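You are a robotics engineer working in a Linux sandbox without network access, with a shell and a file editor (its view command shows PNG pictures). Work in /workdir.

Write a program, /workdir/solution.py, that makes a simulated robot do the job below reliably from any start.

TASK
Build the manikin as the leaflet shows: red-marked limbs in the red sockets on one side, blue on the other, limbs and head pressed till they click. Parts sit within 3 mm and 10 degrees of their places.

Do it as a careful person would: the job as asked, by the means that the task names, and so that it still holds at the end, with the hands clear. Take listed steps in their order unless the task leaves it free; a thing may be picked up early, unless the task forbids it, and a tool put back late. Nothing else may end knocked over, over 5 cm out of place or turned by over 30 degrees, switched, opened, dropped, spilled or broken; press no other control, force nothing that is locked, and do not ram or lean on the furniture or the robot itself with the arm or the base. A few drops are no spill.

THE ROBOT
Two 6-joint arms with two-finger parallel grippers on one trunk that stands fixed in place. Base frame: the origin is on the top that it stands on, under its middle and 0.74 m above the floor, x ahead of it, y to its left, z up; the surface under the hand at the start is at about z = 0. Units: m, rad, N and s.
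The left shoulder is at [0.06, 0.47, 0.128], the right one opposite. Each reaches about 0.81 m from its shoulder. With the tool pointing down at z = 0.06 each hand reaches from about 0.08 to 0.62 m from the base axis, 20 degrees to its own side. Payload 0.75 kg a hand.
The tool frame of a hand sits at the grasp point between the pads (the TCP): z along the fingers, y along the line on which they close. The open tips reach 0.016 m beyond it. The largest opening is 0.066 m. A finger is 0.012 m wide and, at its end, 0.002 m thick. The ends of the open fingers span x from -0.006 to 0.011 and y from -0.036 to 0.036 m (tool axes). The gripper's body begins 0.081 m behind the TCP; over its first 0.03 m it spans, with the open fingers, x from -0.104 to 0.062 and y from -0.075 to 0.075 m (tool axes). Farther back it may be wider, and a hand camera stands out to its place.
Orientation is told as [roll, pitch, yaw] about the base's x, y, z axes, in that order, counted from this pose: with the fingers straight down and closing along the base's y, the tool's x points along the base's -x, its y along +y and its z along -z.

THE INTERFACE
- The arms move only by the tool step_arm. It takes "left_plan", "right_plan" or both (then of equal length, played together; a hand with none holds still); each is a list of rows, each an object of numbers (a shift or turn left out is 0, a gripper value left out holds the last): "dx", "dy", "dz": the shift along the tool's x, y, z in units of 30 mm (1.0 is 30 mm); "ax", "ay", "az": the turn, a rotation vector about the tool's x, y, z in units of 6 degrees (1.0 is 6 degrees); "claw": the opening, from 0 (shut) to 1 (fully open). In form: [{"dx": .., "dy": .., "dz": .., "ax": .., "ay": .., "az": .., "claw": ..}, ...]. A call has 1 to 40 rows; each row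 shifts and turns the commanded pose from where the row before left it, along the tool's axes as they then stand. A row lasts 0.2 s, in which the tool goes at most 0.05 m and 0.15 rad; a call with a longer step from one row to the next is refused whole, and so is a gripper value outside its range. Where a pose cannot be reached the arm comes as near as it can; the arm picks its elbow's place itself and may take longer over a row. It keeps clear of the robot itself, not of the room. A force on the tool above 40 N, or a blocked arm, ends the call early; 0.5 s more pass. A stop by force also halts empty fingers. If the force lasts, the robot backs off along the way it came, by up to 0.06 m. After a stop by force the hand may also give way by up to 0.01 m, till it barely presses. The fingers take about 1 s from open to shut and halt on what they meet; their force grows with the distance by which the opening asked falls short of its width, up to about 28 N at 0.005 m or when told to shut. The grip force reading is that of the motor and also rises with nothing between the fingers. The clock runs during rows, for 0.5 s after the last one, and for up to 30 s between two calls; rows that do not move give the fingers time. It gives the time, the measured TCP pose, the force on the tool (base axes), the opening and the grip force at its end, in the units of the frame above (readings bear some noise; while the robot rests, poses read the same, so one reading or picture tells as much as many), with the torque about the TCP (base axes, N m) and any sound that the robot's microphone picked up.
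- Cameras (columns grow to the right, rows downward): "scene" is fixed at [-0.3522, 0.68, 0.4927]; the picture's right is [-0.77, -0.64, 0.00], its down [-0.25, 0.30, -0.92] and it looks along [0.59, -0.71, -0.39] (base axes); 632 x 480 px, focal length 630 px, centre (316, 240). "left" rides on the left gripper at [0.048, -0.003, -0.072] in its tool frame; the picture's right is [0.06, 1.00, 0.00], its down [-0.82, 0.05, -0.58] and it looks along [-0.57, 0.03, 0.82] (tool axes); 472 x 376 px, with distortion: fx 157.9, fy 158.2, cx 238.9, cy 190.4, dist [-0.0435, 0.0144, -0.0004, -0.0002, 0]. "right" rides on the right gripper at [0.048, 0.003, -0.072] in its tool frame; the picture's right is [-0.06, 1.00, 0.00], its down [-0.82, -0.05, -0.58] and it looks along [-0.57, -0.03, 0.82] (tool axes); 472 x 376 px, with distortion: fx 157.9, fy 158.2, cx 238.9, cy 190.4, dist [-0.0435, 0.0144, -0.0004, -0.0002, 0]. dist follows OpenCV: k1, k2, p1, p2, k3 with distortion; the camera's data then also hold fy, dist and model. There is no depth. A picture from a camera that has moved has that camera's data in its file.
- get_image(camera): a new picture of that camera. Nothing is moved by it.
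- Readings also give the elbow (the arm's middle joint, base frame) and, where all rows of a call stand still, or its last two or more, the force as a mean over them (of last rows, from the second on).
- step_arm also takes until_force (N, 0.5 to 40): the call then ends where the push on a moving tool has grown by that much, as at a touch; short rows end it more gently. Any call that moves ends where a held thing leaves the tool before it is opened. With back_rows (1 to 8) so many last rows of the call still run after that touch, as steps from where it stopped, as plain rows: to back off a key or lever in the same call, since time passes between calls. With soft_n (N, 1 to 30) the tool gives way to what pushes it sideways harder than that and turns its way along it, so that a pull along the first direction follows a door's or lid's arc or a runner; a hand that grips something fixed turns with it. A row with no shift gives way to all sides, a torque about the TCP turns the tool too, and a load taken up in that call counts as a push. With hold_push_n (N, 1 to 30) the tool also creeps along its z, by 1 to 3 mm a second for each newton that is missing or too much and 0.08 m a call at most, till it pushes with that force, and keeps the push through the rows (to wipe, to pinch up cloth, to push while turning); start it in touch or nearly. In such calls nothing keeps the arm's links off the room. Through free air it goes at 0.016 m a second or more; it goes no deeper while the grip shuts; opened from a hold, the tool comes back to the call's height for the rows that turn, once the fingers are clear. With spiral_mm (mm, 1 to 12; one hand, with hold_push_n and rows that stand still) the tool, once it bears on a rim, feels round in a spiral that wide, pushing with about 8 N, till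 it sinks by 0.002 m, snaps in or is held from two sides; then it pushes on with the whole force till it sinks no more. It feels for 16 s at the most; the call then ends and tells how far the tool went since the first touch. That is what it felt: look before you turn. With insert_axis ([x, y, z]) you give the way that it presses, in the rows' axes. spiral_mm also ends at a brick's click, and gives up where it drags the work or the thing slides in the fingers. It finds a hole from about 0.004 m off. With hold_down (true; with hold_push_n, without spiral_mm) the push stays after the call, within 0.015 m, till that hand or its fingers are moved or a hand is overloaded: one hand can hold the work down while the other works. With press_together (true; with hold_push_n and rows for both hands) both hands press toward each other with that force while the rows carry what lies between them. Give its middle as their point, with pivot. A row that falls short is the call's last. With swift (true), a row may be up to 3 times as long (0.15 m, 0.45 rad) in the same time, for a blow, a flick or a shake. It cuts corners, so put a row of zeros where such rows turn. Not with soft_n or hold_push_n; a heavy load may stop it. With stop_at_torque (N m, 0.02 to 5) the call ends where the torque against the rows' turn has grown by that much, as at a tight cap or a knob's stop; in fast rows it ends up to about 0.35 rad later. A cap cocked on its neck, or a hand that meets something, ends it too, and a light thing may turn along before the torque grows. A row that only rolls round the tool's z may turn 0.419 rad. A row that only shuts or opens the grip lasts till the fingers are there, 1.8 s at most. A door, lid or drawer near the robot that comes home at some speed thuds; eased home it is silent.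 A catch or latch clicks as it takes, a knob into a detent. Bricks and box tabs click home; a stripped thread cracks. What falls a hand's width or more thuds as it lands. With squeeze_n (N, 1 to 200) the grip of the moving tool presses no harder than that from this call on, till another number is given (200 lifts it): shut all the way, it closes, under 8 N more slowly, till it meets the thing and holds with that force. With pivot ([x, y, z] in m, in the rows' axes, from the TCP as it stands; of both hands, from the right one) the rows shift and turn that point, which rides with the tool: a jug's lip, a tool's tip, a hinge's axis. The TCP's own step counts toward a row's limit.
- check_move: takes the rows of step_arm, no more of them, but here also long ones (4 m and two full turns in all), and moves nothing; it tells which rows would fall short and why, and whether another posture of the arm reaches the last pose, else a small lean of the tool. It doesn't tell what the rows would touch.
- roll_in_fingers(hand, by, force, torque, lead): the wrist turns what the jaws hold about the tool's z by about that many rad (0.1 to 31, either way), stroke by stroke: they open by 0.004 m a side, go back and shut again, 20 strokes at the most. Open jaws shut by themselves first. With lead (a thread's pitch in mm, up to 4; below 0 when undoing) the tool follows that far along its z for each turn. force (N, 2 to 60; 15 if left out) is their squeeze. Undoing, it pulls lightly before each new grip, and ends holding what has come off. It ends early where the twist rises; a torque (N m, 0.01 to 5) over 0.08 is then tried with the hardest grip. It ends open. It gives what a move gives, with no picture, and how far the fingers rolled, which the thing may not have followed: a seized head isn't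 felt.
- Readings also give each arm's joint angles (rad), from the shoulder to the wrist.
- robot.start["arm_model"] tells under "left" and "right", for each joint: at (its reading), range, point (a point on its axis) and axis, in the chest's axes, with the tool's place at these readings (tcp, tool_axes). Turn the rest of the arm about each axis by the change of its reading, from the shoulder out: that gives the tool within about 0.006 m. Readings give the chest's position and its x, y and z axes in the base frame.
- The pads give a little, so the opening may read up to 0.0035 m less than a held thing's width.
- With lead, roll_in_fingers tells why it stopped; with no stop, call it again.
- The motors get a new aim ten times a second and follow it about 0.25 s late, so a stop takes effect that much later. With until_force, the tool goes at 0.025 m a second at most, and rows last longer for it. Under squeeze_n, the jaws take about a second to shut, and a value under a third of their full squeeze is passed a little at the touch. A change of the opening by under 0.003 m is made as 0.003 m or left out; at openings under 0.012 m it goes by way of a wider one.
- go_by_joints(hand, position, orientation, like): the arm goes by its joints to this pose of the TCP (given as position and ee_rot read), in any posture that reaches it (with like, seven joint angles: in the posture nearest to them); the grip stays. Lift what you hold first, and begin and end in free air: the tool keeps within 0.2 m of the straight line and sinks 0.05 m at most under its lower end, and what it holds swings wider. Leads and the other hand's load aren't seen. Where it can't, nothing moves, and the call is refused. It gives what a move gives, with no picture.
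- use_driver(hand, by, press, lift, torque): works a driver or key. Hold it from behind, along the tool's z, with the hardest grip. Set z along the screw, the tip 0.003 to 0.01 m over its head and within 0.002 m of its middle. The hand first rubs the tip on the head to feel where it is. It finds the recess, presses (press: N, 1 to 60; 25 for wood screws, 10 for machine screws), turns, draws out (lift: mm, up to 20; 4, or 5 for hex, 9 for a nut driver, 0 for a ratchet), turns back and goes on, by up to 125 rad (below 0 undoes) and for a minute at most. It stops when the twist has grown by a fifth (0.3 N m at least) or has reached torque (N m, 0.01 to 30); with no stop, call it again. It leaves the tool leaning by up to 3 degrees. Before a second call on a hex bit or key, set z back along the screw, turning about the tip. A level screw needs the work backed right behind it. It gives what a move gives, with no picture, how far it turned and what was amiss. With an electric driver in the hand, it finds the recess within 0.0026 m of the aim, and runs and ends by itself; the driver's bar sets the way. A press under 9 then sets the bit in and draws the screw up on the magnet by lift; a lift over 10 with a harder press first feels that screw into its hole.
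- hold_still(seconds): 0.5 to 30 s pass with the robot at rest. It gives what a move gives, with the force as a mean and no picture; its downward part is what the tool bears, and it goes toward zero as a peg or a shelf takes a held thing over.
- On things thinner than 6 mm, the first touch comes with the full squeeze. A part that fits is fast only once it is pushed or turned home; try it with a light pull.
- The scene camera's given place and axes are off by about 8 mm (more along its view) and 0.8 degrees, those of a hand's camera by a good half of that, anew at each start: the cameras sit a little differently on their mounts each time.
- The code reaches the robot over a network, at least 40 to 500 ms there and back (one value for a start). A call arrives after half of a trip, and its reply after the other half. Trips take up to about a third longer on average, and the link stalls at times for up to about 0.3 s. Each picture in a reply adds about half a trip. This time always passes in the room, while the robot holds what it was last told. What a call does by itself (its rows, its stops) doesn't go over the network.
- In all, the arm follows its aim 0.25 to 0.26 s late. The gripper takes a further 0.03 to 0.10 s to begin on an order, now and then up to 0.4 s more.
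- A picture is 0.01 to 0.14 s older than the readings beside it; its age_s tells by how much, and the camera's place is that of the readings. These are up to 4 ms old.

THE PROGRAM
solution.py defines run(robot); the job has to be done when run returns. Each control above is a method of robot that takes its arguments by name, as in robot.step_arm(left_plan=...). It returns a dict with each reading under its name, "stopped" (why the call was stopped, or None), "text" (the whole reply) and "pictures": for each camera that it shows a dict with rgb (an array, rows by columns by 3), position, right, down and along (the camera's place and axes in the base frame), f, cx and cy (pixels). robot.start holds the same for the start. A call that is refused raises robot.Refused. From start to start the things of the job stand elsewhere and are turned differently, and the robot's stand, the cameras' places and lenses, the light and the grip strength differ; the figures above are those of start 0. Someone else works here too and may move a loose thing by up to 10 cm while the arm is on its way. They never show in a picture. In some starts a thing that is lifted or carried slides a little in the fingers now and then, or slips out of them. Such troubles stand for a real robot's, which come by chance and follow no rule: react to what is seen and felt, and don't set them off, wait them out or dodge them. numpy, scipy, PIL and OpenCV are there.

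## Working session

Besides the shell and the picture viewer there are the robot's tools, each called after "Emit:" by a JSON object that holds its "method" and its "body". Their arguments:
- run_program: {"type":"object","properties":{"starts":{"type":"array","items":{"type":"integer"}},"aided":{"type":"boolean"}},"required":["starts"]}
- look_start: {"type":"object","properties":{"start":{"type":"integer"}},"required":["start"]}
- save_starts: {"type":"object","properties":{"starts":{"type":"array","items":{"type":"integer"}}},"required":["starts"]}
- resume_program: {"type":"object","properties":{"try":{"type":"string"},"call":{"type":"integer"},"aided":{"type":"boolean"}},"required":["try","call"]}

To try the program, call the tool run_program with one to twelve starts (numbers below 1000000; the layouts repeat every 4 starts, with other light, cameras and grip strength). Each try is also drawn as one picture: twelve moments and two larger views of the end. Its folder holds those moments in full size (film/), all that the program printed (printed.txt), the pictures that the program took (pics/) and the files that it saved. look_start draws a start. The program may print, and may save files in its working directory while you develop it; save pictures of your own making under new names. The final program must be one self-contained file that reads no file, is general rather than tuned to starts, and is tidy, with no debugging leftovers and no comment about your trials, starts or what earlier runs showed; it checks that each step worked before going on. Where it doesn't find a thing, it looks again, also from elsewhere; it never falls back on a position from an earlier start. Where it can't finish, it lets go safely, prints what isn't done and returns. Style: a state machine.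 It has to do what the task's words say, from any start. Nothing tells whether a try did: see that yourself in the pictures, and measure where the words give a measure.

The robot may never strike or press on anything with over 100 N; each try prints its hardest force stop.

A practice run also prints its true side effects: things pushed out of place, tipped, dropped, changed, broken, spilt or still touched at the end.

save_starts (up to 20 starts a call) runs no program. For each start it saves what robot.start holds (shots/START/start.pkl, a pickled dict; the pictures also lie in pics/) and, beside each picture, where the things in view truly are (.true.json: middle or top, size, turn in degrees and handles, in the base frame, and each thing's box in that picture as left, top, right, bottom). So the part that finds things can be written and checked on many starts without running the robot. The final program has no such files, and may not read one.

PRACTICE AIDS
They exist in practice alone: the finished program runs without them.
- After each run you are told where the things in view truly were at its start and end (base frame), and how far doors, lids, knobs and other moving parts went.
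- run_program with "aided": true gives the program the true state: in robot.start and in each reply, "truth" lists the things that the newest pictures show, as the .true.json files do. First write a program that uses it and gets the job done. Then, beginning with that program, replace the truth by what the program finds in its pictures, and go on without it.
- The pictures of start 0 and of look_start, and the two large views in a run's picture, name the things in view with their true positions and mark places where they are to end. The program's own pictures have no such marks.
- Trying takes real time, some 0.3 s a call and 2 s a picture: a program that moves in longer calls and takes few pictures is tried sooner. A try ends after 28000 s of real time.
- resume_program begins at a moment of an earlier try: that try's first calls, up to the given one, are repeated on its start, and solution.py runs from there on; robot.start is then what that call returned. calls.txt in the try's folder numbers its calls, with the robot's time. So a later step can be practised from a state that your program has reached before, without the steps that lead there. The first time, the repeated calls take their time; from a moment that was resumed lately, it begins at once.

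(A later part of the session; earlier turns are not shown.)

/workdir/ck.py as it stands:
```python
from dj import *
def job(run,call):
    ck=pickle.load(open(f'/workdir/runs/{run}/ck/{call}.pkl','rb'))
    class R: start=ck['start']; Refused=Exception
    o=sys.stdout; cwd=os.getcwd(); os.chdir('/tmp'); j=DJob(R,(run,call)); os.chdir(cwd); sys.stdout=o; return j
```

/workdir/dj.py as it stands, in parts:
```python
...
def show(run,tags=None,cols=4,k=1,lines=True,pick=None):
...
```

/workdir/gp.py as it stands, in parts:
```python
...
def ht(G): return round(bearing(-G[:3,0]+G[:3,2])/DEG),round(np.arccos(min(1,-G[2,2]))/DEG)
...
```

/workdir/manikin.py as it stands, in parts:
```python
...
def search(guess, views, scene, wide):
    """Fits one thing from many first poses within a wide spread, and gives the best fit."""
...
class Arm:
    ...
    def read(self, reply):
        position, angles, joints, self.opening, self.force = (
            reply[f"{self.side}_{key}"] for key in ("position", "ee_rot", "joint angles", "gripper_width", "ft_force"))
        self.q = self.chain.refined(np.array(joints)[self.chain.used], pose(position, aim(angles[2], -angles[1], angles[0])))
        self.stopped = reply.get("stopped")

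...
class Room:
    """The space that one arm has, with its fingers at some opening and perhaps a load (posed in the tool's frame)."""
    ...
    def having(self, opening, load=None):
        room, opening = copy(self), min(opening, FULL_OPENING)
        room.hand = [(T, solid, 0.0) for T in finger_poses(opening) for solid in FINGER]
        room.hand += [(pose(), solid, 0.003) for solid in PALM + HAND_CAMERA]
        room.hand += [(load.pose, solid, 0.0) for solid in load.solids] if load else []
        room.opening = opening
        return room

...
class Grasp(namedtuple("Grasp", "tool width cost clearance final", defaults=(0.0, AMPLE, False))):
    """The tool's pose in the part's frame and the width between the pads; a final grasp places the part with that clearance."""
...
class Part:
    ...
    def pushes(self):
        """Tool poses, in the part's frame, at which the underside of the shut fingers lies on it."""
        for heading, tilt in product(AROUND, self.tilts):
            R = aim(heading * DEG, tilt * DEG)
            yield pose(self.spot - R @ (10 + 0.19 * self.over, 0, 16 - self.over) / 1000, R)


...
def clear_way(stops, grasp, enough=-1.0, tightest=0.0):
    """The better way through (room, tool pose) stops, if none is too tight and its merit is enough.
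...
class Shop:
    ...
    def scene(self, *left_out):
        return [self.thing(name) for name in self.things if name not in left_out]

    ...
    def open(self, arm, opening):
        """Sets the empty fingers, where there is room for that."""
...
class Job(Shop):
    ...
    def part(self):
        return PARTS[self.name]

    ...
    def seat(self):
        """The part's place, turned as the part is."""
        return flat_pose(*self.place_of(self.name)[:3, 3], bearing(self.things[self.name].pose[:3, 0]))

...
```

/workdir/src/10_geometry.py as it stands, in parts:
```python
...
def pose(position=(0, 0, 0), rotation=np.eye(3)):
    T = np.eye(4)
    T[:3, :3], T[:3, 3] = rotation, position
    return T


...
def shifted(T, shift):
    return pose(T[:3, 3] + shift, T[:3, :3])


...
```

```bash
cd /workdir && sed -n '/align blue leg/,/reach pelvis/p' runs/031_start46/out.txt | cut -c1-150 | head -190
```

```text
#234 align blue leg t409 real486 w17.3 
    move #235 r [0.2 1.1 1.5 0.4 -0.1 -0. ] F [0.4 0.8 3.1] w17.3 
   fit blue leg 236,241 0.31/214 [0.4 -0.2 -1.5 0.3 0.3 0.2] vs truth [0.3 0.8 -0.1] yaw -1 tilt 0.5/0
   fit stand 236,241 0.29/532 [-0.5 -0.3 -0.1 0.  0. -0.7] vs truth [-0.4 -0.1 0.3] yaw -1 tilt 0.0/0
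#241 insert blue leg t425 real506 w17.3 off [-0.1 2.2 17.9 -0.4 0.4 0.8]
    settle 2 [-1.4 0.9 -0.9 -0.2 -0.1 -0.2]
    settle 4 [1. -0.8 0.1 -0.3 0.1 -0.1]
   fit blue leg 248,249 0.31/216 [-0.1 -0.1 -0.  0.1 0.  0.1] vs truth [0.6 0.3 -1. ] yaw -1 tilt 0.3/1
   fit stand 248,249 0.28/531 [0.1 0.2 -0.  0.  0. -0.1] vs truth [-0.3 0.1 0.3] yaw -1 tilt 0.0/0
    settle 4 [-0.5 -1.3 -1. -0.6 0.1 -0.1]
   fit blue leg 254,255 0.31/212 [0.1 0.1 0. -0. -0.  0.3] vs truth [0.3 0.1 -0.2] yaw -1 tilt 0.6/1
   fit stand 254,255 0.28/529 [-0. -0.1 -0.  0.  0. -0. ] vs truth [-0.3 0.  0.2] yaw -1 tilt 0.0/0
    settle 1 [-0.5 0.4 -0.3 -0.3 0.2 0.5]
    move #257 r [-0.3 1.2 2.3 0.7 -0.3 0. ] F [-0.9 -7.6 2.1] w17.3 
    move #258 r [-0.6 1.1 4.2 0.6 -0.4 -0.1] F [-0.2 -7.6 3.8] w17.3 
    move #259 r [-0.7 1.4 3.3 0.7 -0.1 0.1] F [0.1 0.2 3.8] w17.3 
    move #260 r [-0.7 0.9 2.9 0.7 -0.1 -0. ] F [-0.1 1.8 2.6] w17.3 
#260 press blue leg t449 real531 w17.3 off [-1.9 -0.8 2.8 0.  0.7 -0. ]
    lean #261 4 [-0.4 -0.2 0.8 0.2 -0.3 -0.2] F [-0.2 2.7 8. ] w17.3
    lean #262 7 [-0.5 -0.4 0.7 0.2 -0.4 -0.2] F [-0.7 3.4 11.7] w17.3
    lean #263 10 [-0.6 -0.4 0.5 0.2 -0.4 -0.2] F [-0.4 4. 16. ] w17.3
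    lean #264 13 [-1.2 -0.1 0.3 0.3 -0.3 0. ] F [-0.6 6.2 18.9] w17.3
    lean #265 16 [-1.3 0.2 -0.6 0.4 -0.2 -0. ] F [0.6 -1.7 19.5] w16.9
    lean #266 19 [-1.2 0.5 -1.4 0.4 -0.2 0.1] F [0.7 -2. 23. ] w16.9
    lean #267 22 [-1.2 1.1 -2.5 0.7 -0.1 0. ] F [1.7 5.3 24.4] w17.3
    lean #268 0 [-0.1 0.1 0.7 0.3 -0.3 -0.3] F [-0.2 -6.4 -2.8] w17.3
   fit blue leg 269,270 0.33/196 [1.8 -4.1 3.8 -3.6 -1.9 -0.7] vs truth [-0.2 1.1 -0.5] yaw -1 tilt 3.1/3
   fit stand 269,270 0.30/517 [-0.4 0.2 0.1 0.  0.  0.1] vs truth [-0.7 0.3 0.3] yaw -0 tilt 0.0/0
#270 release blue leg t460 real547 w17.3 off [-0.5 0.8 1.9 2.7 -1.5 -1.1]
    move #272 r [1.7 -0.5 1.6 0.7 -0.2 0.2] F [1.2 -14.3 -1.2] w23.0 
#272 check blue leg t465 real551 w23.0 
   fit blue leg 273,274 0.34/161 [0.3 0.2 1.9 -1.1 1.6 -1.4] vs truth [-1.2 0.  0.5] yaw -1 tilt 1.9/2
   fit stand 273,274 0.30/540 [-0.5 -0.1 0.  0.  0. -0.1] vs truth [-1.2 0.2 0.3] yaw -0 tilt 0.0/0
#274 push blue leg t465 real553 w23.0 
#274 check blue leg t465 real554 w23.0 
   fit blue leg 275,276 0.33/160 [0.1 0.1 0.1 -0.  0.3 -0. ] vs truth [-0.8 0.2 0.6] yaw -1 tilt 2.2/2
   fit stand 275,276 0.30/541 [0.1 0.1 0.1 0.  0. -0. ] vs truth [-1.1 0.2 0.4] yaw -0 tilt 0.0/0
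#276 push blue leg t465 real556 w23.0 
#276 check blue leg t465 real557 w23.0 
   fit blue leg 277,278 0.33/159 [0.1 0.1 0.2 0.1 -0.4 0.2] vs truth [-1.2 0.2 0.8] yaw -1 tilt 1.8/2
   fit stand 277,278 0.31/548 [-0.1 0.  0.1 0.  0. -0. ] vs truth [-1.1 0.3 0.5] yaw -0 tilt 0.0/0
#278 push blue leg t465 real559 w23.0 
#278 check blue leg t465 real560 w23.0 
   fit blue leg 279,280 0.34/154 [0.1 0. -0.1 -0. -0.1 -0.3] vs truth [-1.2 0.2 0.7] yaw -2 tilt 1.8/2
   fit stand 279,280 0.30/547 [0.1 0.1 -0.  0.  0.  0. ] vs truth [-1.  0.3 0.5] yaw -0 tilt 0.0/0
#280 push blue leg t465 real563 w23.0 
#280 check blue leg t465 real564 w23.0 
   fit blue leg 281,282 0.34/161 [-0. -0.  0. -0.1 -0.1 -0.5] vs truth [-1.3 0.3 0.7] yaw -2 tilt 1.8/2
   fit stand 281,282 0.31/537 [-0.1 0. -0.  0.  0. -0.1] vs truth [-1.1 0.4 0.5] yaw -0 tilt 0.0/0
#282 push blue leg t465 real566 w23.0 
#282 check blue leg t465 real567 w23.0 
   fit blue leg 283,284 0.34/159 [0.1 0. -0.  0.1 0.1 0.3] vs truth [-1.2 0.2 0.7] yaw -2 tilt 1.8/2
   fit stand 283,284 0.30/544 [0.1 -0.1 0.  0.  0.  0. ] vs truth [-1.  0.3 0.5] yaw -0 tilt 0.0/0
#284 push blue leg t465 real569 w23.0 
#284 check blue leg t465 real570 w23.0 
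   fit blue leg 285,286 0.34/158 [0.  0. -0.1 0. -0.  0.3] vs truth [-1.2 0.2 0.6] yaw -1 tilt 1.7/2
   fit stand 285,286 0.30/541 [-0. 0. 0. 0. 0. 0.] vs truth [-1.  0.3 0.5] yaw -0 tilt 0.0/0
#286 choose blue leg t465 real573 w23.0 
#286 reach pelvis t465 real573 w65.9 left final h0 t48 m3.6 q[1.3 0.2 2.1 1.5 0.4 -1.9]
```

```bash
cd /workdir && cat > pf.py <<'E'
import glob,re,sys
for f in sorted(glob.glob('runs/02[6-9]_*/out.txt')+glob.glob('runs/03*/out.txt')):
    st=None;res=[];T=open(f).read().splitlines()
    for i,l in enumerate(T):
        m=re.match(r'#\d+ (\w+) (.*?) ?t\d',l)
        if m:
            st=m.groups()
            if st[0]=='push': res.append('[push %s]'%st[1])
        if 'heard' in l and ('snap' in l or 'click' in l):
            n=T[i+1].split(); F=re.search(r'F \[([^\]]*)',l)[1].split(',')[-1]
            res.append('%s:%s%s/%s'%(st[1].replace('red ','r').replace('blue ','b'),'' if st[0]=='press' else st[0][0],n[2] if n[0]=='lean' else 'mv',F.strip()))
    print(f[5:-8],*res)
E
python pf.py
```

```text
026_start0
026_start1
026_start2
026_start3
026_start4
026_start5
026_start6
026_start7
027_start20 rleg:13/18.2 bleg:10/11.6 [push head] head:p14/16.4 [push blue arm] barm:p18/23.6 [push red arm] rarm:p18/23.4
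027_start21 rleg:19/25.7 bleg:7/9.8 [push head] head:p14/18.5 barm:0/-4.6 rarm:13/19.0
027_start22 rleg:13/15.0 bleg:4/8.3 [push head] head:p10/11.8 barm:10/16.2 rarm:7/10.4
027_start23 rleg:10/8.5 bleg:7/11.9 [push head] [push head] [push head] [push head] head:p18/16.7 barm:10/10.1 rarm:13/17.2
027_start24 rleg:10/14.5 bleg:16/19.9 [push head] [push head] head:p18/26.5 barm:10/14.2 [push red arm] rarm:p14/20.5
027_start25 rleg:13/16.6
027_start26 rleg:7/11.4 bleg:10/15.7
027_start27 [push red leg] rleg:p18/24.3 bleg:10/15.5 [push head] head:p10/13.6 barm:10/11.2 [push red arm] rarm:p14/19.7
028_start28 rleg:13/15.7 bleg:7/11.1 [push head] head:p12/10.8 barm:10/9.7 rarm:10/13.0
028_start29 rleg:16/19.9 bleg:19/22.9 [push head] head:p8/10.9 [push blue arm] barm:p8/13.7 rarm:7/8.1
028_start30 rleg:10/15.4 bleg:13/18.9 [push head] head:p8/14.1 [push blue arm] barm:p8/14.0 rarm:10/13.5
028_start31 rleg:10/15.0 bleg:10/15.5 [push head] head:p12/15.5 barm:10/11.1 rarm:7/11.1
028_start32 rleg:10/12.3 bleg:16/16.0 [push head] head:p16/21.9 [push blue arm] barm:p16/19.7 rarm:16/16.3
028_start33 rleg:10/12.9 bleg:13/16.9 [push head] head:p12/15.3 barm:10/18.3 rarm:16/19.1
028_start34 rleg:19/23.5 bleg:13/17.0 [push head] head:p8/10.0 [push blue arm] barm:p12/18.5 [push red arm] rarm:p12/17.2
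028_start35 rleg:13/14.7 bleg:10/16.2 [push head] head:p12/13.0 barm:7/8.1 rarm:13/13.5
029_start36 rleg:7/10.5 bleg:7/8.9 [push head] head:p12/15.1 [push blue arm] barm:p16/22.9 rarm:13/14.5
029_start37 rleg:16/20.5 bleg:13/16.4 [push head] head:p8/12.9 [push blue arm] barm:p12/17.6 [push red arm] rarm:p16/21.4
029_start38 rleg:16/19.7 bleg:22/23.5 [push head] head:p8/11.7 [push blue arm] barm:p16/23.2 [push red arm] rarm:p20/21.0
029_start39 rleg:13/17.7 bleg:10/11.1 [push head] head:p8/9.9 [push blue arm] barm:p12/18.8 rarm:10/14.3
029_start40 rleg:19/19.8 bleg:10/12.5 [push head] head:p8/11.4 [push blue arm] barm:p12/10.8 [push red arm] rarm:p16/19.3
029_start41 rleg:13/16.4 bleg:10/10.7 [push head] head:p16/19.0 [push blue arm] barm:p16/18.3 rarm:10/10.0
029_start42 rleg:10/17.4 bleg:16/22.4 [push head] head:p12/18.0 barm:7/7.1 [push red arm] rarm:p28/36.1
029_start43 rleg:7/8.6 bleg:19/20.7 [push head] head:p8/11.1 [push blue arm] barm:p8/10.7 [push red arm] rarm:p16/15.2
031_start44 rleg:7/13.9 bleg:10/14.6 [push head] head:p4/9.4 [push blue arm] barm:p12/11.4 rarm:13/20.2
031_start45 rleg:7/10.8 bleg:13/18.4 [push head] head:p8/10.0 barm:10/12.8 [push red arm] rarm:p20/21.8
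031_start46 rleg:10/14.8 [push blue leg] [push blue leg] [push blue leg] [push blue leg] [push blue leg] [push blue leg] [push head] head:p8/9.2 barm:10/14.3 rarm:10/15.9
031_start47 rleg:10/15.8 bleg:10/10.6 [push head] head:p8/13.4 barm:7/10.9 rarm:10/13.9
031_start48 rleg:7/12.2 bleg:10/13.7 [push head] head:p12/15.9 [push blue arm] barm:p20/28.0 rarm:16/19.8
031_start49 rleg:13/17.4 bleg:10/13.7 [push head] head:p16/16.7
031_start50 rleg:7/10.2 bleg:13/15.7 [push head] head:p8/10.8 [push blue arm] barm:p12/15.3 rarm:10/11.4
031_start51
```

```bash
cd /workdir && cat gp.py; sed -n '/align red leg/,/reach blue leg/p' runs/031_start46/out.txt | grep -E "lean|heard|press|release" | cut -c1-150; grep -n heard runs/031_start46/out.txt | cut -c1-150
```

```text
from ck import *
def ht(G): return round(bearing(-G[:3,0]+G[:3,2])/DEG),round(np.arccos(min(1,-G[2,2]))/DEG)
if __name__=='__main__':
    j=job(sys.argv[1],int(sys.argv[2])); j.name=name=sys.argv[3]; j.tried=[]; where=j.things[name].pose
    print(where[:3,3],bearing(where[:3,0])/DEG,'place',j.place_of(name)[:3,3],bearing(j.place_of(name)[:3,0])/DEG)
    for arm in j.arms:
        t=time.time(); F=j.final_grasps(arm); room=Room(arm.rig,j.scene(name)); print(arm.side,len(F),'%.1fs'%(time.time()-t))
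        for g in F:
            w=best_way([(t,picking(room,where@t,g,.035),Grasp(g.tool,g.width)) for t in j.part.turns])[1]
            print('  %s place %.1f-%.1f pick %s'%(ht(g.tool),g.clearance*1e3,g.cost*1e3,'%.1f-%.1f'%(w.clearance*1e3,(w.clearance-w.merit)*1e3) if w.postures is not None else '-'),end=';')
        print()
#202 press red leg t339 real422 w16.2 off [1.7 -0.2 8.8 -0.5 -1.  0.5]
    lean #203 4 [1.  0.4 -0.4 -0.1 0.1 0.3] F [1.7 -0.8 7.3] w16.2
    lean #204 4 [1.3 0.6 0.2 -0.2 0.4 0.6] F [3.5 -4.1 7.9] w16.2
    lean #205 7 [1.2 0.8 0.1 -0.2 0.4 0.4] F [-1.9 2.2 11.3] w16.2
      #206 t344 l  F [-2.6, 3.0, 14.8] w 0.0162 heard: snap
    lean #206 10 [0.4 0.8 -0.8 -0.1 0.4 0.2] F [-2.6 3. 14.8] w16.2
    lean #207 0 [0.1 -0.  0.1 -0.1 0.1 0.1] F [2.8 -4. -1.1] w16.2
#207 release red leg t346 real430 w16.2 off [1.1 -0.5 -0.7 -1. -1.3 0.9]
107:      #206 t344 l  F [-2.6, 3.0, 14.8] w 0.0162 heard: snap
408:      #592 t1014 r  F [-3.8, -5.4, 9.2] w 0.0 heard: snap
464:      #661 t1113 r  F [-0.8, -1.4, 14.3] w 0.0184 heard: snap
514:      #726 t1217 l  F [2.4, -0.9, 15.9] w 0.0184 heard: snap
```

```bash
cd /workdir && export OMP_NUM_THREADS=1 && cat ck.py; cat > pw.py <<'E'
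from gp import *
import re
def cks(run,state,name): return [int(l.split()[0][1:]) for l in open(f'runs/{run}/out.txt') if re.match(r'#\d+ %s %s'%(state,name),l)]
if __name__=='__main__':
  for run in ('031_start44','031_start45','031_start46','031_start47'):
    for name in sys.argv[1:]:
        j=job(run,cks(run,'check',name)[0]); j.name=name; above=[shifted(j.seat(),UP*h) for h in (.03,.012)]
        print(run,name,end=': ')
        for arm in j.arms:
            room=Room(arm.rig,j.scene()).having(0); R=[]
            for tool in j.part.pushes():
                w=clear_way([(room,x@tool) for x in above],Grasp(tool,0),-1,-.01)
                if w.postures is not None: R.append((round(w.merit*1e3,1),round(w.clearance*1e3,1),ht(tool)))
            print(arm.side,sum(r[0]>0 for r in R),[(float(a),float(b),c) for a,b,c in sorted(R,reverse=True)[:3]],end=' ')
        print()
E
python pw.py "red leg" "blue leg" pelvis waist chest neck head "blue arm" "red arm"
```

```text
from dj import *
def job(run,call):
    ck=pickle.load(open(f'/workdir/runs/{run}/ck/{call}.pkl','rb'))
    class R: start=ck['start']; Refused=Exception
    o=sys.stdout; cwd=os.getcwd(); os.chdir('/tmp'); j=DJob(R,(run,call)); os.chdir(cwd); sys.stdout=o; return j
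031_start44 red leg: left 1 [(0.1, 0.4, (60, 60)), (-0.1, 0.1, (70, 60)), (-0.4, -0.1, (50, 60))] right 0 [(-0.3, 0.0, (130, 60)), (-0.5, -0.1, (120, 60)), (-0.7, -0.3, (110, 60))] 
031_start44 blue leg: left 0 [(-1.4, -1.2, (120, 60)), (-1.5, -1.3, (100, 50)), (-1.8, -1.7, (110, 50))] right 0 [(-1.5, -1.3, (120, 60)), (-1.5, -1.3, (100, 50)), (-1.8, -1.6, (110, 50))] 
031_start44 pelvis: left 12 [(5.6, 5.8, (110, 60)), (4.8, 5.0, (100, 60)), (4.7, 5.8, (120, 60))] right 29 [(5.6, 5.8, (110, 60)), (5.5, 5.7, (120, 60)), (5.1, 5.3, (130, 60))] 
031_start44 waist: left 16 [(2.8, 3.1, (-130, 60)), (2.7, 2.9, (-120, 60)), (2.7, 2.9, (-140, 60))] right 5 [(2.7, 2.9, (110, 60)), (2.7, 2.9, (100, 60)), (1.9, 2.1, (90, 60))] 
031_start44 chest: left 9 [(3.2, 3.5, (110, 60)), (3.1, 3.3, (100, 60)), (2.4, 2.6, (90, 60))] right 19 [(3.5, 3.7, (-150, 60)), (3.3, 3.5, (120, 60)), (3.3, 3.5, (110, 60))] 
031_start44 neck: left 37 [(4.3, 4.5, (180, 60)), (4.1, 4.3, (-170, 60)), (3.8, 4.0, (-160, 60))] right 16 [(1.9, 2.1, (80, 60)), (1.8, 2.0, (0, 60)), (1.7, 2.2, (90, 60))] 
031_start44 head: left 19 [(9.7, 10.0, (160, 79)), (9.7, 10.0, (150, 79)), (9.7, 10.0, (140, 79))] right 13 [(9.7, 10.0, (180, 79)), (9.7, 10.0, (170, 79)), (9.7, 10.0, (-90, 79))] 
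031_start44 blue arm: left 10 [(9.7, 10.0, (100, 79)), (9.7, 10.0, (90, 79)), (9.7, 10.0, (80, 79))] right 16 [(9.7, 10.0, (130, 79)), (9.7, 10.0, (120, 79)), (9.7, 10.0, (110, 79))] 
031_start44 red arm: left 12 [(8.9, 9.1, (100, 79)), (8.9, 9.1, (90, 79)), (7.6, 7.9, (80, 79))] right 2 [(5.4, 6.9, (110, 79)), (2.3, 2.7, (120, 79)), (-2.5, -2.1, (130, 79))] 
031_start45 red leg: left 0 [(0.0, 0.3, (60, 60)), (-0.2, 0.0, (70, 60)), (-0.3, 0.0, (50, 60))] right 0 [(-0.2, 0.0, (70, 60)), (-0.4, -0.1, (80, 60)), (-0.6, -0.4, (90, 60))] 
031_start45 blue leg: left 0 [(-1.5, -1.3, (100, 50)), (-1.6, -1.4, (100, 60)), (-1.7, -1.5, (90, 60))] right 0 [(-1.6, -1.3, (100, 50)), (-1.7, -1.3, (100, 60)), (-1.8, -1.2, (110, 60))] 
031_start45 pelvis: left 7 [(4.2, 4.9, (100, 60)), (3.9, 4.1, (90, 60)), (2.8, 3.0, (80, 60))] right 26 [(5.4, 5.7, (110, 60)), (5.3, 5.5, (180, 60)), (4.9, 5.8, (120, 60))] 
031_start45 waist: left 32 [(2.9, 3.1, (-130, 60)), (2.8, 3.0, (110, 60)), (2.8, 3.0, (100, 60))] right 5 [(2.6, 2.8, (-110, 60)), (2.1, 2.3, (-100, 60)), (1.5, 3.0, (-120, 60))] 
031_start45 chest: left 3 [(1.8, 2.6, (90, 60)), (1.4, 1.6, (80, 60)), (0.3, 0.5, (70, 60))] right 20 [(3.4, 3.6, (180, 60)), (3.3, 3.5, (110, 60)), (3.1, 3.6, (150, 60))] 
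031_start45 neck: left 33 [(4.7, 5.0, (-170, 60)), (4.6, 4.8, (180, 60)), (4.3, 4.5, (170, 60))] right 16 [(2.1, 2.3, (-70, 60)), (2.0, 3.5, (-20, 40)), (1.9, 3.8, (-10, 40))] 
031_start45 head: left 18 [(9.7, 10.0, (160, 79)), (9.7, 10.0, (150, 79)), (9.7, 10.0, (140, 79))] right 13 [(9.7, 10.0, (180, 79)), (9.7, 10.0, (170, 79)), (9.7, 10.0, (160, 79))] 
031_start45 blue arm: left 8 [(9.7, 10.0, (80, 79)), (9.7, 10.0, (70, 79)), (9.0, 10.0, (90, 79))] right 15 [(9.7, 10.0, (180, 79)), (9.7, 10.0, (170, 79)), (9.7, 10.0, (110, 79))] 
031_start45 red arm: left 13 [(8.9, 9.2, (90, 79)), (8.6, 8.9, (100, 79)), (8.0, 8.3, (80, 79))] right 5 [(8.9, 9.2, (90, 79)), (8.6, 8.9, (100, 79)), (6.0, 8.4, (80, 79))] 
031_start46 red leg: left 0 [(0.0, 0.3, (60, 60)), (-0.2, 0.1, (70, 60)), (-0.4, -0.1, (80, 60))] right 0 [(-0.1, 0.1, (70, 60)), (-0.4, -0.2, (80, 60)), (-0.5, -0.2, (130, 60))] 
031_start46 blue leg: left 0 [(-1.5, -1.3, (100, 60)), (-1.6, -1.4, (100, 50)), (-1.7, -1.1, (110, 60))] right 0 [(-1.4, -1.1, (110, 60)), (-1.5, -1.1, (120, 60)), (-1.5, -1.3, (100, 60))] 
031_start46 pelvis: left 5 [(4.8, 5.0, (100, 60)), (4.0, 4.2, (90, 60)), (3.6, 5.8, (110, 60))] right 36 [(5.7, 5.9, (120, 60)), (5.6, 5.8, (110, 60)), (5.5, 5.7, (-120, 60))] 
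031_start46 waist: left 17 [(2.2, 2.4, (-170, 60)), (2.1, 2.3, (180, 60)), (2.1, 2.3, (-90, 60))] right 3 [(1.6, 2.2, (100, 60)), (1.4, 1.6, (90, 60)), (0.7, 0.9, (80, 60))] 
031_start46 chest: left 4 [(2.4, 2.6, (90, 60)), (1.5, 1.7, (80, 60)), (1.0, 3.3, (100, 60))] right 33 [(3.4, 3.6, (-150, 60)), (3.3, 3.5, (120, 60)), (3.3, 3.5, (110, 60))] 
031_start46 neck: left 27 [(5.0, 5.2, (180, 60)), (4.6, 4.8, (170, 60)), (4.0, 4.2, (160, 60))] right 32 [(4.6, 5.2, (180, 60)), (4.6, 4.8, (-170, 60)), (4.0, 4.2, (-160, 60))] 
031_start46 head: left 16 [(9.7, 10.0, (170, 79)), (9.7, 10.0, (160, 79)), (9.7, 10.0, (150, 79))] right 18 [(9.7, 10.0, (180, 79)), (9.7, 10.0, (170, 79)), (9.7, 10.0, (-50, 79))] 
031_start46 blue arm: left 6 [(9.7, 10.0, (90, 79)), (9.7, 10.0, (80, 79)), (9.7, 10.0, (70, 79))] right 19 [(9.7, 10.0, (140, 79)), (9.7, 10.0, (130, 79)), (9.7, 10.0, (120, 79))] 
031_start46 red arm: left 11 [(8.8, 9.2, (90, 79)), (8.7, 8.9, (100, 79)), (7.8, 8.1, (80, 79))] right 7 [(8.7, 9.1, (100, 79)), (8.5, 9.0, (90, 79)), (5.6, 5.9, (110, 79))] 
031_start47 red leg: left 0 [(0.0, 0.3, (60, 60)), (-0.2, 0.1, (70, 60)), (-0.4, -0.2, (80, 60))] right 0 [(-0.4, -0.2, (80, 60)), (-0.6, -0.2, (130, 60)), (-0.6, -0.4, (120, 60))] 
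031_start47 blue leg: left 0 [(-1.4, -1.2, (110, 60)), (-1.5, -1.3, (100, 50)), (-1.6, -1.4, (100, 60))] right 0 [(-1.5, -1.2, (120, 60)), (-1.5, -1.2, (110, 60)), (-1.5, -1.3, (100, 50))] 
031_start47 pelvis: left 8 [(5.6, 5.8, (110, 60)), (4.7, 4.9, (100, 60)), (3.9, 4.1, (90, 60))] right 32 [(5.6, 5.8, (120, 60)), (5.5, 5.7, (110, 60)), (5.0, 5.8, (-120, 60))] 
031_start47 waist: left 29 [(3.0, 3.2, (-110, 60)), (3.0, 3.2, (-120, 60)), (2.9, 3.1, (180, 60))] right 2 [(1.2, 1.7, (-90, 60)), (0.5, 0.7, (-80, 60)), (-0.4, 2.6, (-100, 60))] 
031_start47 chest: left 7 [(2.8, 3.3, (100, 60)), (2.4, 2.6, (90, 60)), (1.5, 1.6, (80, 60))] right 25 [(3.4, 3.6, (-150, 60)), (3.3, 3.7, (180, 60)), (3.3, 3.5, (110, 60))] 
031_start47 neck: left 28 [(3.7, 3.8, (10, 40)), (3.7, 3.8, (0, 40)), (3.6, 3.6, (-10, 40))] right 25 [(3.7, 3.9, (160, 60)), (3.3, 3.5, (150, 60)), (2.8, 3.0, (140, 60))] 
031_start47 head: left 17 [(9.7, 10.0, (140, 79)), (9.7, 10.0, (130, 79)), (9.7, 10.0, (120, 79))] right 15 [(9.7, 10.0, (0, 79)), (9.7, 10.0, (-10, 79)), (9.7, 10.0, (-20, 79))] 
031_start47 blue arm: left 7 [(9.7, 10.0, (100, 79)), (9.7, 10.0, (90, 79)), (9.7, 10.0, (80, 79))] right 18 [(9.7, 10.0, (130, 79)), (9.7, 10.0, (120, 79)), (9.7, 10.0, (110, 79))] 
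031_start47 red arm: left 12 [(8.6, 8.9, (100, 79)), (8.6, 8.9, (90, 79)), (7.4, 7.6, (80, 79))] right 4 [(8.6, 8.9, (100, 79)), (5.8, 6.0, (110, 79)), (5.7, 8.9, (90, 79))] 
```

```bash
cd /workdir && export OMP_NUM_THREADS=1 && python -c "
from dj import *
show('031_start46',[254,255,269,270,273,274],3,1)"
```

```text
(no output)
```

```bash
cd /workdir && export OMP_NUM_THREADS=1 && cat > px.py <<'E'
from pw import *
HIP={'red leg':(0.7,3.5,138.7),'blue leg':(-15.7,12.9,139.2)}
for run in ('031_start44','031_start45','031_start46','031_start47'):
    for name in HIP:
      for what in ('toe','hip'):
        j=job(run,cks(run,'check',name)[0]); j.name=name; p=j.part
        p.spot,p.over,p.tilts=(np.array(HIP[name])/1e3,7,[79]) if what=='hip' else (np.array((0,-9,8.7))/1e3,0,(30,40,50,60))
        print(run,name,what,end=': ')
        for arm in j.arms:
            room=Room(arm.rig,j.scene()).having(0); R=[]
            for tool in j.part.pushes():
                a=shifted(j.seat(),UP*.012)@tool; b=shifted(j.seat(),UP*.02)@tool@pose((0,0,-.02))
                w=clear_way([(room,b),(room,a)],Grasp(tool,0),-1,-.01)
                if w.postures is not None: R.append((round(w.merit*1e3,1),round(w.clearance*1e3,1),ht(tool)))
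            print(arm.side,sum(r[0]>0 for r in R),[(float(a),float(b),c) for a,b,c in sorted(R,reverse=True)[:3]],end=' ')
        print()
E
python px.py
```

```text
031_start44 red leg toe: left 15 [(1.1, 1.4, (60, 60)), (1.1, 1.3, (90, 60)), (1.0, 1.4, (40, 60))] right 5 [(0.6, 0.9, (130, 60)), (0.5, 1.2, (140, 60)), (0.3, 0.5, (110, 50))] 
031_start44 red leg hip: left 21 [(9.7, 10.0, (70, 79)), (9.5, 9.8, (-60, 79)), (9.3, 10.0, (-70, 79))] right 4 [(3.5, 3.8, (120, 79)), (2.2, 2.5, (110, 79)), (1.1, 1.4, (130, 79))] 
031_start44 blue leg toe: left 0 [(-0.6, -0.3, (70, 60)), (-0.6, -0.4, (80, 60)), (-0.8, -0.6, (120, 60))] right 0 [(-0.8, -0.5, (120, 60)), (-1.1, -0.8, (130, 60)), (-1.1, -0.8, (110, 50))] 
031_start44 blue leg hip: left 10 [(7.8, 8.1, (90, 79)), (6.7, 9.5, (120, 79)), (6.2, 6.5, (80, 79))] right 15 [(9.1, 9.4, (120, 79)), (8.6, 9.4, (-120, 79)), (7.9, 8.2, (130, 79))] 
031_start45 red leg toe: left 16 [(1.3, 1.5, (110, 60)), (1.1, 1.4, (90, 60)), (1.0, 1.3, (60, 60))] right 9 [(1.1, 1.3, (90, 60)), (1.0, 1.2, (80, 60)), (0.9, 1.5, (110, 60))] 
031_start45 red leg hip: left 21 [(9.7, 10.0, (70, 79)), (9.7, 10.0, (-70, 79)), (9.5, 9.8, (-60, 79))] right 8 [(9.7, 10.0, (70, 79)), (9.3, 9.5, (80, 79)), (8.3, 8.6, (90, 79))] 
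031_start45 blue leg toe: left 0 [(-0.3, -0.1, (100, 60)), (-0.4, -0.1, (90, 60)), (-0.4, -0.2, (70, 60))] right 0 [(-0.4, -0.1, (100, 60)), (-0.4, -0.2, (70, 60)), (-0.5, -0.2, (90, 60))] 
031_start45 blue leg hip: left 10 [(8.9, 9.1, (100, 79)), (7.7, 8.0, (90, 79)), (6.2, 6.5, (80, 79))] right 17 [(9.6, 9.8, (110, 79)), (9.0, 9.5, (120, 79)), (8.9, 9.2, (100, 79))] 
031_start46 red leg toe: left 13 [(1.3, 1.5, (110, 60)), (1.2, 1.3, (120, 60)), (1.0, 1.3, (60, 60))] right 11 [(1.2, 1.5, (110, 60)), (1.0, 1.3, (120, 60)), (1.0, 1.2, (80, 60))] 
031_start46 red leg hip: left 17 [(9.7, 10.0, (70, 79)), (9.2, 9.6, (80, 79)), (9.1, 9.4, (60, 79))] right 7 [(9.2, 9.5, (80, 79)), (8.3, 8.5, (90, 79)), (6.2, 6.5, (100, 79))] 
031_start46 blue leg toe: left 0 [(-0.5, -0.2, (70, 60)), (-0.8, -0.5, (60, 60)), (-1.2, -0.6, (110, 50))] right 0 [(-0.2, 0.0, (100, 60)), (-0.4, -0.2, (70, 60)), (-0.6, -0.3, (110, 60))] 
031_start46 blue leg hip: left 6 [(8.9, 9.8, (110, 79)), (8.9, 9.2, (100, 79)), (6.2, 6.5, (80, 79))] right 18 [(9.6, 9.9, (110, 79)), (9.2, 9.5, (120, 79)), (8.9, 9.2, (100, 79))] 
031_start47 red leg toe: left 15 [(1.2, 1.4, (110, 60)), (1.1, 1.3, (90, 60)), (1.0, 1.3, (60, 60))] right 11 [(1.2, 1.4, (110, 60)), (1.0, 1.2, (90, 60)), (0.9, 1.2, (120, 60))] 
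031_start47 red leg hip: left 17 [(9.7, 10.0, (70, 79)), (9.2, 9.6, (80, 79)), (9.2, 9.4, (60, 79))] right 7 [(8.4, 9.5, (80, 79)), (8.4, 8.6, (90, 79)), (7.0, 7.2, (100, 79))] 
031_start47 blue leg toe: left 0 [(-0.2, -0.0, (100, 60)), (-0.5, -0.2, (90, 60)), (-0.5, -0.2, (70, 60))] right 0 [(-0.3, -0.0, (100, 60)), (-0.4, -0.3, (70, 60)), (-0.5, -0.3, (90, 60))] 
031_start47 blue leg hip: left 8 [(9.6, 9.8, (110, 79)), (8.9, 9.1, (100, 79)), (7.9, 9.5, (120, 79))] right 19 [(9.5, 9.8, (110, 79)), (9.2, 9.5, (120, 79)), (9.0, 9.3, (-120, 79))] 
```

```bash
cd /workdir && sed -n '/reach blue arm/,/release blue arm/p' runs/031_start47/out.txt | grep -v "found [lsrbcpwhn][ethlai][adeun]" | cut -c1-150 | head -120
```

```text
#539 reach blue arm t836 real978 w0.0 right final h175 t20 m3.9 q[0.8 -0.5 2.3 0.2 1. -0.3]
    move #547 r [1.2 -0.  0.3 -0.3 -0.3 0. ] F [1.7 -1.2 4.5] w37.0 
   fit blue arm 548 0.29/92 [-0.3 -2.9 2.5 0.5 0.3 -0.6] vs truth [-7.4 -2.3 2.9] yaw -2 tilt 1.5/2
    move #549 r [-1.1 0.3 0.3 -0.1 0.2 0.1] F [0.5 0.4 4.2] w37.0 
   fit blue arm 548,550 0.31/231 [0.6 -0.1 -0. -0.1 0.2 -0.6] vs truth [-7.2 -2.3 3. ] yaw -3 tilt 1.4/2
    settle 1 [-0.5 0.1 -1.2 0. -0.  0.2]
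#551 take blue arm t852 real991 w37.0 
      #552 t855 r {'squeeze_n': 4} F [1.6, 3.4, 3.5] w 0.0192
    move #553 r [-0.4 -0.7 0.  0.1 -0.1 -0.2] F [0. -1.1 -6.9] w19.2 
      #554 t859 r {'squeeze_n': 200} F [-0.3, 1.8, -3.8] w 0.0181
    move #555 r [0.5 -0.4 -0.2 -0.1 -0.1 0.1] F [0.7 0.3 -6. ] w18.1 
   rising blue arm 0.10
   rising blue holder -0.17
   fit blue arm 556 0.28/138 [0. -0.4 -0.4 -3.2 -0.5 -1.9] vs truth [-6.7 -2.2 2.7] yaw -4 tilt 1.7/2
   fit blue holder 556 0.45/54 [-0.9 -1.8 -0.2 -0.  0.  0.4] vs truth [-5.8 -1.3 0.8] yaw -0 tilt 0.0/0
#556 carry blue arm t861 real1000 w18.1 
#562 align blue arm t871 real1010 w18.1 
    move #563 r [0.6 1.5 -4.6 -0.4 0.1 -0. ] F [7.9 11.8 6.4] w18.1 
   fit blue arm 564,567,570 0.33/231 [-0.6 0.3 -2.3 0.8 0.9 2.6] vs truth [-5.5 -2.6 1.1] yaw -2 tilt 1.0/1
   fit chest 564,567,570 0.27/187 [-0.1 0.7 -0.1 -0.1 -0.1 -0. ] vs truth [-4.2 -1.9 1.4] yaw -0 tilt 0.1/0
   fit stand 564,567,570 0.39/322 [-0.2 0.7 0.2 -0. -0.  0.6] vs truth [-4.3 -1.9 1.2] yaw -1 tilt 0.0/0
#570 insert blue arm t885 real1026 w18.1 off [-0.3 -1.1 16. -1.1 0.1 2.8]
    settle 1 [0. -0.6 -0.4 -0.2 0.  0.1]
    settle 4 [-0.5 -0.3 2.1 0.2 -0. -0.1]
   fit blue arm 576,577 0.34/150 [0.2 0.2 0.1 0.2 -0.1 -0.4] vs truth [-5.4 -2.4 0.5] yaw -2 tilt 0.4/2
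   fit chest 576,577 0.28/122 [-0.  0.1 -0.  0.  0. -0. ] vs truth [-4.2 -1.9 1.4] yaw -0 tilt 0.1/0
   fit stand 576,577 0.41/232 [0.  0. -0.  0. -0.  0.1] vs truth [-4.3 -1.9 1.2] yaw -1 tilt 0.0/0
    settle 6 [-2.4 -0.4 -2.6 -0.5 0.6 0.3]
    move #584 r [1.5 1.2 2.6 0.4 -0.5 -0.3] F [6.7 12.8 7. ] w18.1 
    move #585 r [1.5 0.6 5.1 0.6 -0.7 -0.4] F [6.1 13.1 7.9] w18.1 
    move #586 r [1.5 0.3 8.9 1. -0.8 -0.5] F [4.6 10.4 9. ] w18.1 
#586 withdraw blue arm t902 real1044 w18.1 
    move #587 r [0.3 -1.1 5.5 0.6 -0.5 -0.3] F [-1.4 -0.8 -2.8] w18.1 
#587 insert blue arm t904 real1047 w18.1 off [-0.2 2.5 27.1 1.  1.9 -0.8]
    settle 2 [-0.2 -0.1 2.9 0.4 -0.2 -0. ]
    settle 4 [-0.6 -1. -2.3 -0.4 0.2 -0.1]
   fit blue arm 594,595 0.19/135 [0.3 1.3 0.6 1.8 -0.3 -0.3] vs truth [-6.5 -5.6 2.1] yaw -2 tilt 1.3/8
   fit chest 594,595 0.29/112 [-0.1 -0.1 -0.1 0.1 -0.  0.2] vs truth [-4.3 -2.  1.3] yaw -0 tilt 0.1/0
   fit stand 594,595 0.40/221 [0. -0.2 -0.  0.  0.  0. ] vs truth [-4.3 -2.1 1.2] yaw -1 tilt 0.0/0
    settle 3 [0.5 0.7 -0.4 0.1 0.  0.1]
    move #599 r [0.3 0.1 0.3 -0.2 0.2 0. ] F [5.5 9.3 10.7] w18.1 
    move #600 r [0.1 -0.8 3.6 0.4 -0.2 -0.2] F [4.6 8.5 11.6] w18.1 
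    move #601 r [0.3 -1.9 7.2 0.6 -0.3 -0.1] F [5.1 6.2 11.6] w18.1 
#601 press blue arm t919 real1065 w18.1 off [1.6 0.8 11.8 0.2 0.7 -0.1]
    lean #602 4 [-0.5 -3.8 2.9 -0.3 0.1 -0.1] F [0.  1.5 10.9] w18.1
    lean #603 4 [0.9 -4.2 2.3 -0.4 0.1 -0.4] F [2.  2.9 13.3] w18.1
    lean #604 4 [1. -4.2 2.2 -0.4 0.1 -0.4] F [2.7 2.3 11.7] w18.1
    lean #605 7 [2.4 -4.7 -7.4 -1.6 0.6 -0.5] F [1.4 -0.7 9. ] w18.1
    lean #606 0 [0.7 -2.6 -0.8 -0.7 0. -0.1] F [1.3 3.6 4.2] w18.1
   fit blue arm 607,608 0.07/129 [0.9 1.3 -4.3 2.4 0.7 -0.9] vs truth [-6. -47.5 -16.1] yaw 0 tilt 1.3/64
   fit chest 607,608 0.19/145 [0.2 1.8 1.6 -1.3 0.2 1.9] vs truth [-4.1 -2.5 1.9] yaw 1 tilt 1.3/0
   fit stand 607,608 0.35/223 [0.1 1.7 -0.4 -0.  0.  0.3] vs truth [-4.2 -2.4 0.8] yaw -1 tilt 0.0/1
#608 withdraw blue arm t925 real1083 w18.1 
    move #609 r [-0.1 -1.5 -2.6 -0.2 0.2 -0.2] F [-7.1 -11.8 -8.5] w18.1 
#609 insert blue arm t929 real1092 w18.1 off [13.9 4.2 18.5 -0.2 -0.6 -2.8]
    settle 2 [-0.7 0.4 -0.2 -0.2 -0.2 -0.1]
    settle 4 [1. -1.7 -0.3 -0.2 -0.1 -0.6]
   fit blue arm 616,617 0.04/139 [-0.6 0.1 -0.1 0.  0.6 -0.4] vs truth [-0. -35.1 -3. ] yaw 3 tilt 1.6/44
   fit chest 616,617 0.22/118 [-0.2 -0.1 -0.1 0.1 -0.1 -0. ] vs truth [-4.4 -0.7 2.8] yaw -0 tilt 1.2/0
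   fit stand 616,617 0.38/210 [0.3 -0.4 0.1 0.  0.  0.1] vs truth [-3.9 -1.8 0.9] yaw -0 tilt 0.0/0
    settle 4 [-0.3 -0.9 -0.1 -0.2 -0.2 0.1]
    move #622 r [-0.3 0.7 3.6 0.1 -0.1 0. ] F [1. 2.9 4.3] w18.1 
    move #623 r [-0.5 1.6 1.1 0.2 0.1 0. ] F [4.9 10.2 9.8] w18.1 
    move #624 r [-0.5 1.  2.8 0.2 0.2 0. ] F [4.9 9.1 8.7] w18.1 
    move #625 r [-1.  0.2 5.5 0.3 0.  0.1] F [3.9 7. 8.9] w18.1 
    move #626 r [-1.  0.2 5.9 0.4 -0.  0.1] F [4.5 7.9 10.5] w18.1 
#626 press blue arm t946 real1121 w18.1 off [-0.1 -1.  6. -0.1 0.4 0.1]
    lean #627 4 [-0.3 -1.4 -0.5 -0.5 0.2 -0. ] F [2.9 3. 6.9] w18.1
    lean #628 4 [-0.3 -1.5 -0.7 -0.5 0.2 -0. ] F [1.9 1.4 6.8] w18.1
    lean #629 7 [-0.8 -2.8 -3.2 -1.2 0.4 0.2] F [-4.1 -11.3  2.6] w18.1
    lean #630 0 [-0.1 -0.4 2.  0.  0. -0. ] F [-3.4 -7.9 -6.8] w18.1
   fit blue arm 631,632 0.12/102 [2.5 5.6 1.7 12.9 -5.3 1.9] vs truth [7.4 -25.5 -9.5] yaw 5 tilt 12.0/49
   fit chest 631,632 0.26/88 [-0.3 -0.4 -0.3 0.2 -0.2 2.7] vs truth [-4.8 -1.2 2.4] yaw -2 tilt 1.0/0
   fit stand 631,632 0.37/251 [-0.2 -0.4 0.1 0. -0.  0.3] vs truth [-4.1 -2.2 1. ] yaw -0 tilt 0.0/0
#632 withdraw blue arm t951 real1135 w18.1 
    move #633 r [-0.2 0.1 2.5 0.4 -0.2 0.1] F [-6.5 -13.1 -9.4] w18.1 
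#633 align blue arm t954 real1138 w18.1 
    move #634 r [0.3 1.  3.7 0.4 -0.1 -0.3] F [-2.9 -2.4 -1. ] w18.1 
   fit blue arm 635,638,642 0.08/240 [-4.  1.3 -0.1 2.5 4.7 -5.3] vs truth [-7.3 -35.2 -5.8] yaw -2 tilt 4.7/50
   fit chest 635,638,642 0.28/205 [0.8 -0.2 -0.7 1. -0.6 1.3] vs truth [-4.3 -1.9 1.7] yaw -0 tilt 0.8/0
   fit stand 635,638,642 0.39/238 [-0.2 0.2 0.4 0. -0. -0. ] vs truth [-4.3 -2.  1.4] yaw -0 tilt 0.0/0
TROUBLE #642 align blue arm the blue arm or its place does not show
  truth {'name': 'hanging manikin arm', 'centre': [0.264, 0.003, 0.253], 'size': [0.067, 0.032, 0.109], 'yaw': -100.0, 'tilt': 50, 'foot_top_z': [0.19
Trouble: the blue arm or its place does not show
#645 survey blue arm t972 real1161 w18.1 
#684 seek blue arm t1046 real1238 w18.1 
#684 carry blue arm t1046 real1238 w18.1 
#690 align blue arm t1062 real1253 w18.1 
    move #691 r [-0.6 0.1 1.7 -0.1 0. -0. ] F [4.5 8.1 5.8] w18.1 
   fit blue arm 692,695,699 0.06/256 [0.7 1.4 1.8 3.8 2. -1.5] vs truth [2.1 -34.3 -4.7] yaw 1 tilt 4.1/50
   fit chest 692,695,699 0.26/189 [-0.5 0.5 -0.2 -0. -0.5 -0.1] vs truth [-4.3 -2.3 1.6] yaw -0 tilt 1.3/0
   fit stand 692,695,699 0.36/279 [-0.6 0.7 -0.1 0. -0. -0. ] vs truth [-4.2 -2.3 1.3] yaw -0 tilt 0.0/0
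TROUBLE #699 align blue arm the blue arm or its place does not show
  truth {'name': 'hanging manikin arm', 'centre': [0.262, 0.0, 0.247], 'size': [0.067, 0.032, 0.109], 'yaw': -97.0, 'tilt': 50, 'foot_top_z': [0.185, 
Trouble: the blue arm or its place does not show
#702 survey blue arm t1084 real1278 w18.1 
#738 seek blue arm t1156 real1349 w18.1 
#738 carry blue arm t1156 real1349 w18.1 
#738 regrasp blue arm t1156 real1349 w18.1 
#738 offer blue arm t1156 real1349 w18.1 
    settle 0 [1.6 -0.8 0.9 0.2 0.2 -0.3]
#744 reach blue arm t1179 real1374 w65.9 left spare [52.7  8.1 -37.4] h-102 t79 m10.0 q[1. -0.1 1.2 -0.  1.8 1.6]
    move #752 l [-1.8 0.1 1.7 -0.4 -0. -0.2] F [-3.  4.1 -8.4] w25.9 
   fit blue arm 753 0.06/112 [-0.4 -2.4 -0.1 -0.5 0.4 -2.3] vs truth [18.2 -26.  25. ] yaw -51 tilt 82.5/56
    move #754 l [0.3 -1.9 -1.2 0.1 0.1 -0.1] F [-5.2 4.5 -6.4] w25.9 
TROUBLE #754 reach blue arm the blue arm does not stand as it seemed to
  truth {'name': 'hanging manikin arm', 'centre': [0.233, 0.215, 0.286], 'size': [0.067, 0.032, 0.109], 'yaw': -10.0, 'tilt': 56, 'foot_top_z': [0.237
Trouble: the blue arm does not stand as it seemed to
#757 survey blue arm t1191 real1388 w25.9 
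#798 seek blue arm t1277 real1470 w65.9 
#798 carry blue arm t1277 real1470 w65.9 
#798 regrasp blue arm t1277 real1470 w18.1 
#798 offer blue arm t1277 real1470 w18.1 
    settle 0 [1.3 -0.3 1.  0.2 -0.  0.2]
#804 reach blue arm t1296 real1491 w65.9 left spare [58.7 -10.6 -30.3] h120 t83 m10.0 q[1.6 0.4 1.1 -0.  1.  0.4]
    move #813 l [0.3 0.4 -1.7 0.3 0.2 0.1] F [2.1 12.6 -4.8] w25.9 
   fit blue arm 814 0.03/105 [-1.4 -1.5 0.2 -1.3 2.1 -1.2] vs truth [-41.1  0.8 17.3] yaw 19 tilt 49.0/30
    move #815 l [0. -2.  2.1 -0.6 0.1 0.2] F [-0.2 -0.3 0.9] w25.9 
TROUBLE #815 reach blue arm the blue arm does not stand as it seemed to
  truth {'name': 'hanging manikin arm', 'centre': [0.104, -0.157, 0.187], 'size': [0.067, 0.032, 0.109], 'yaw': 144.0, 'tilt': 30, 'foot_top_z': [0.13
```

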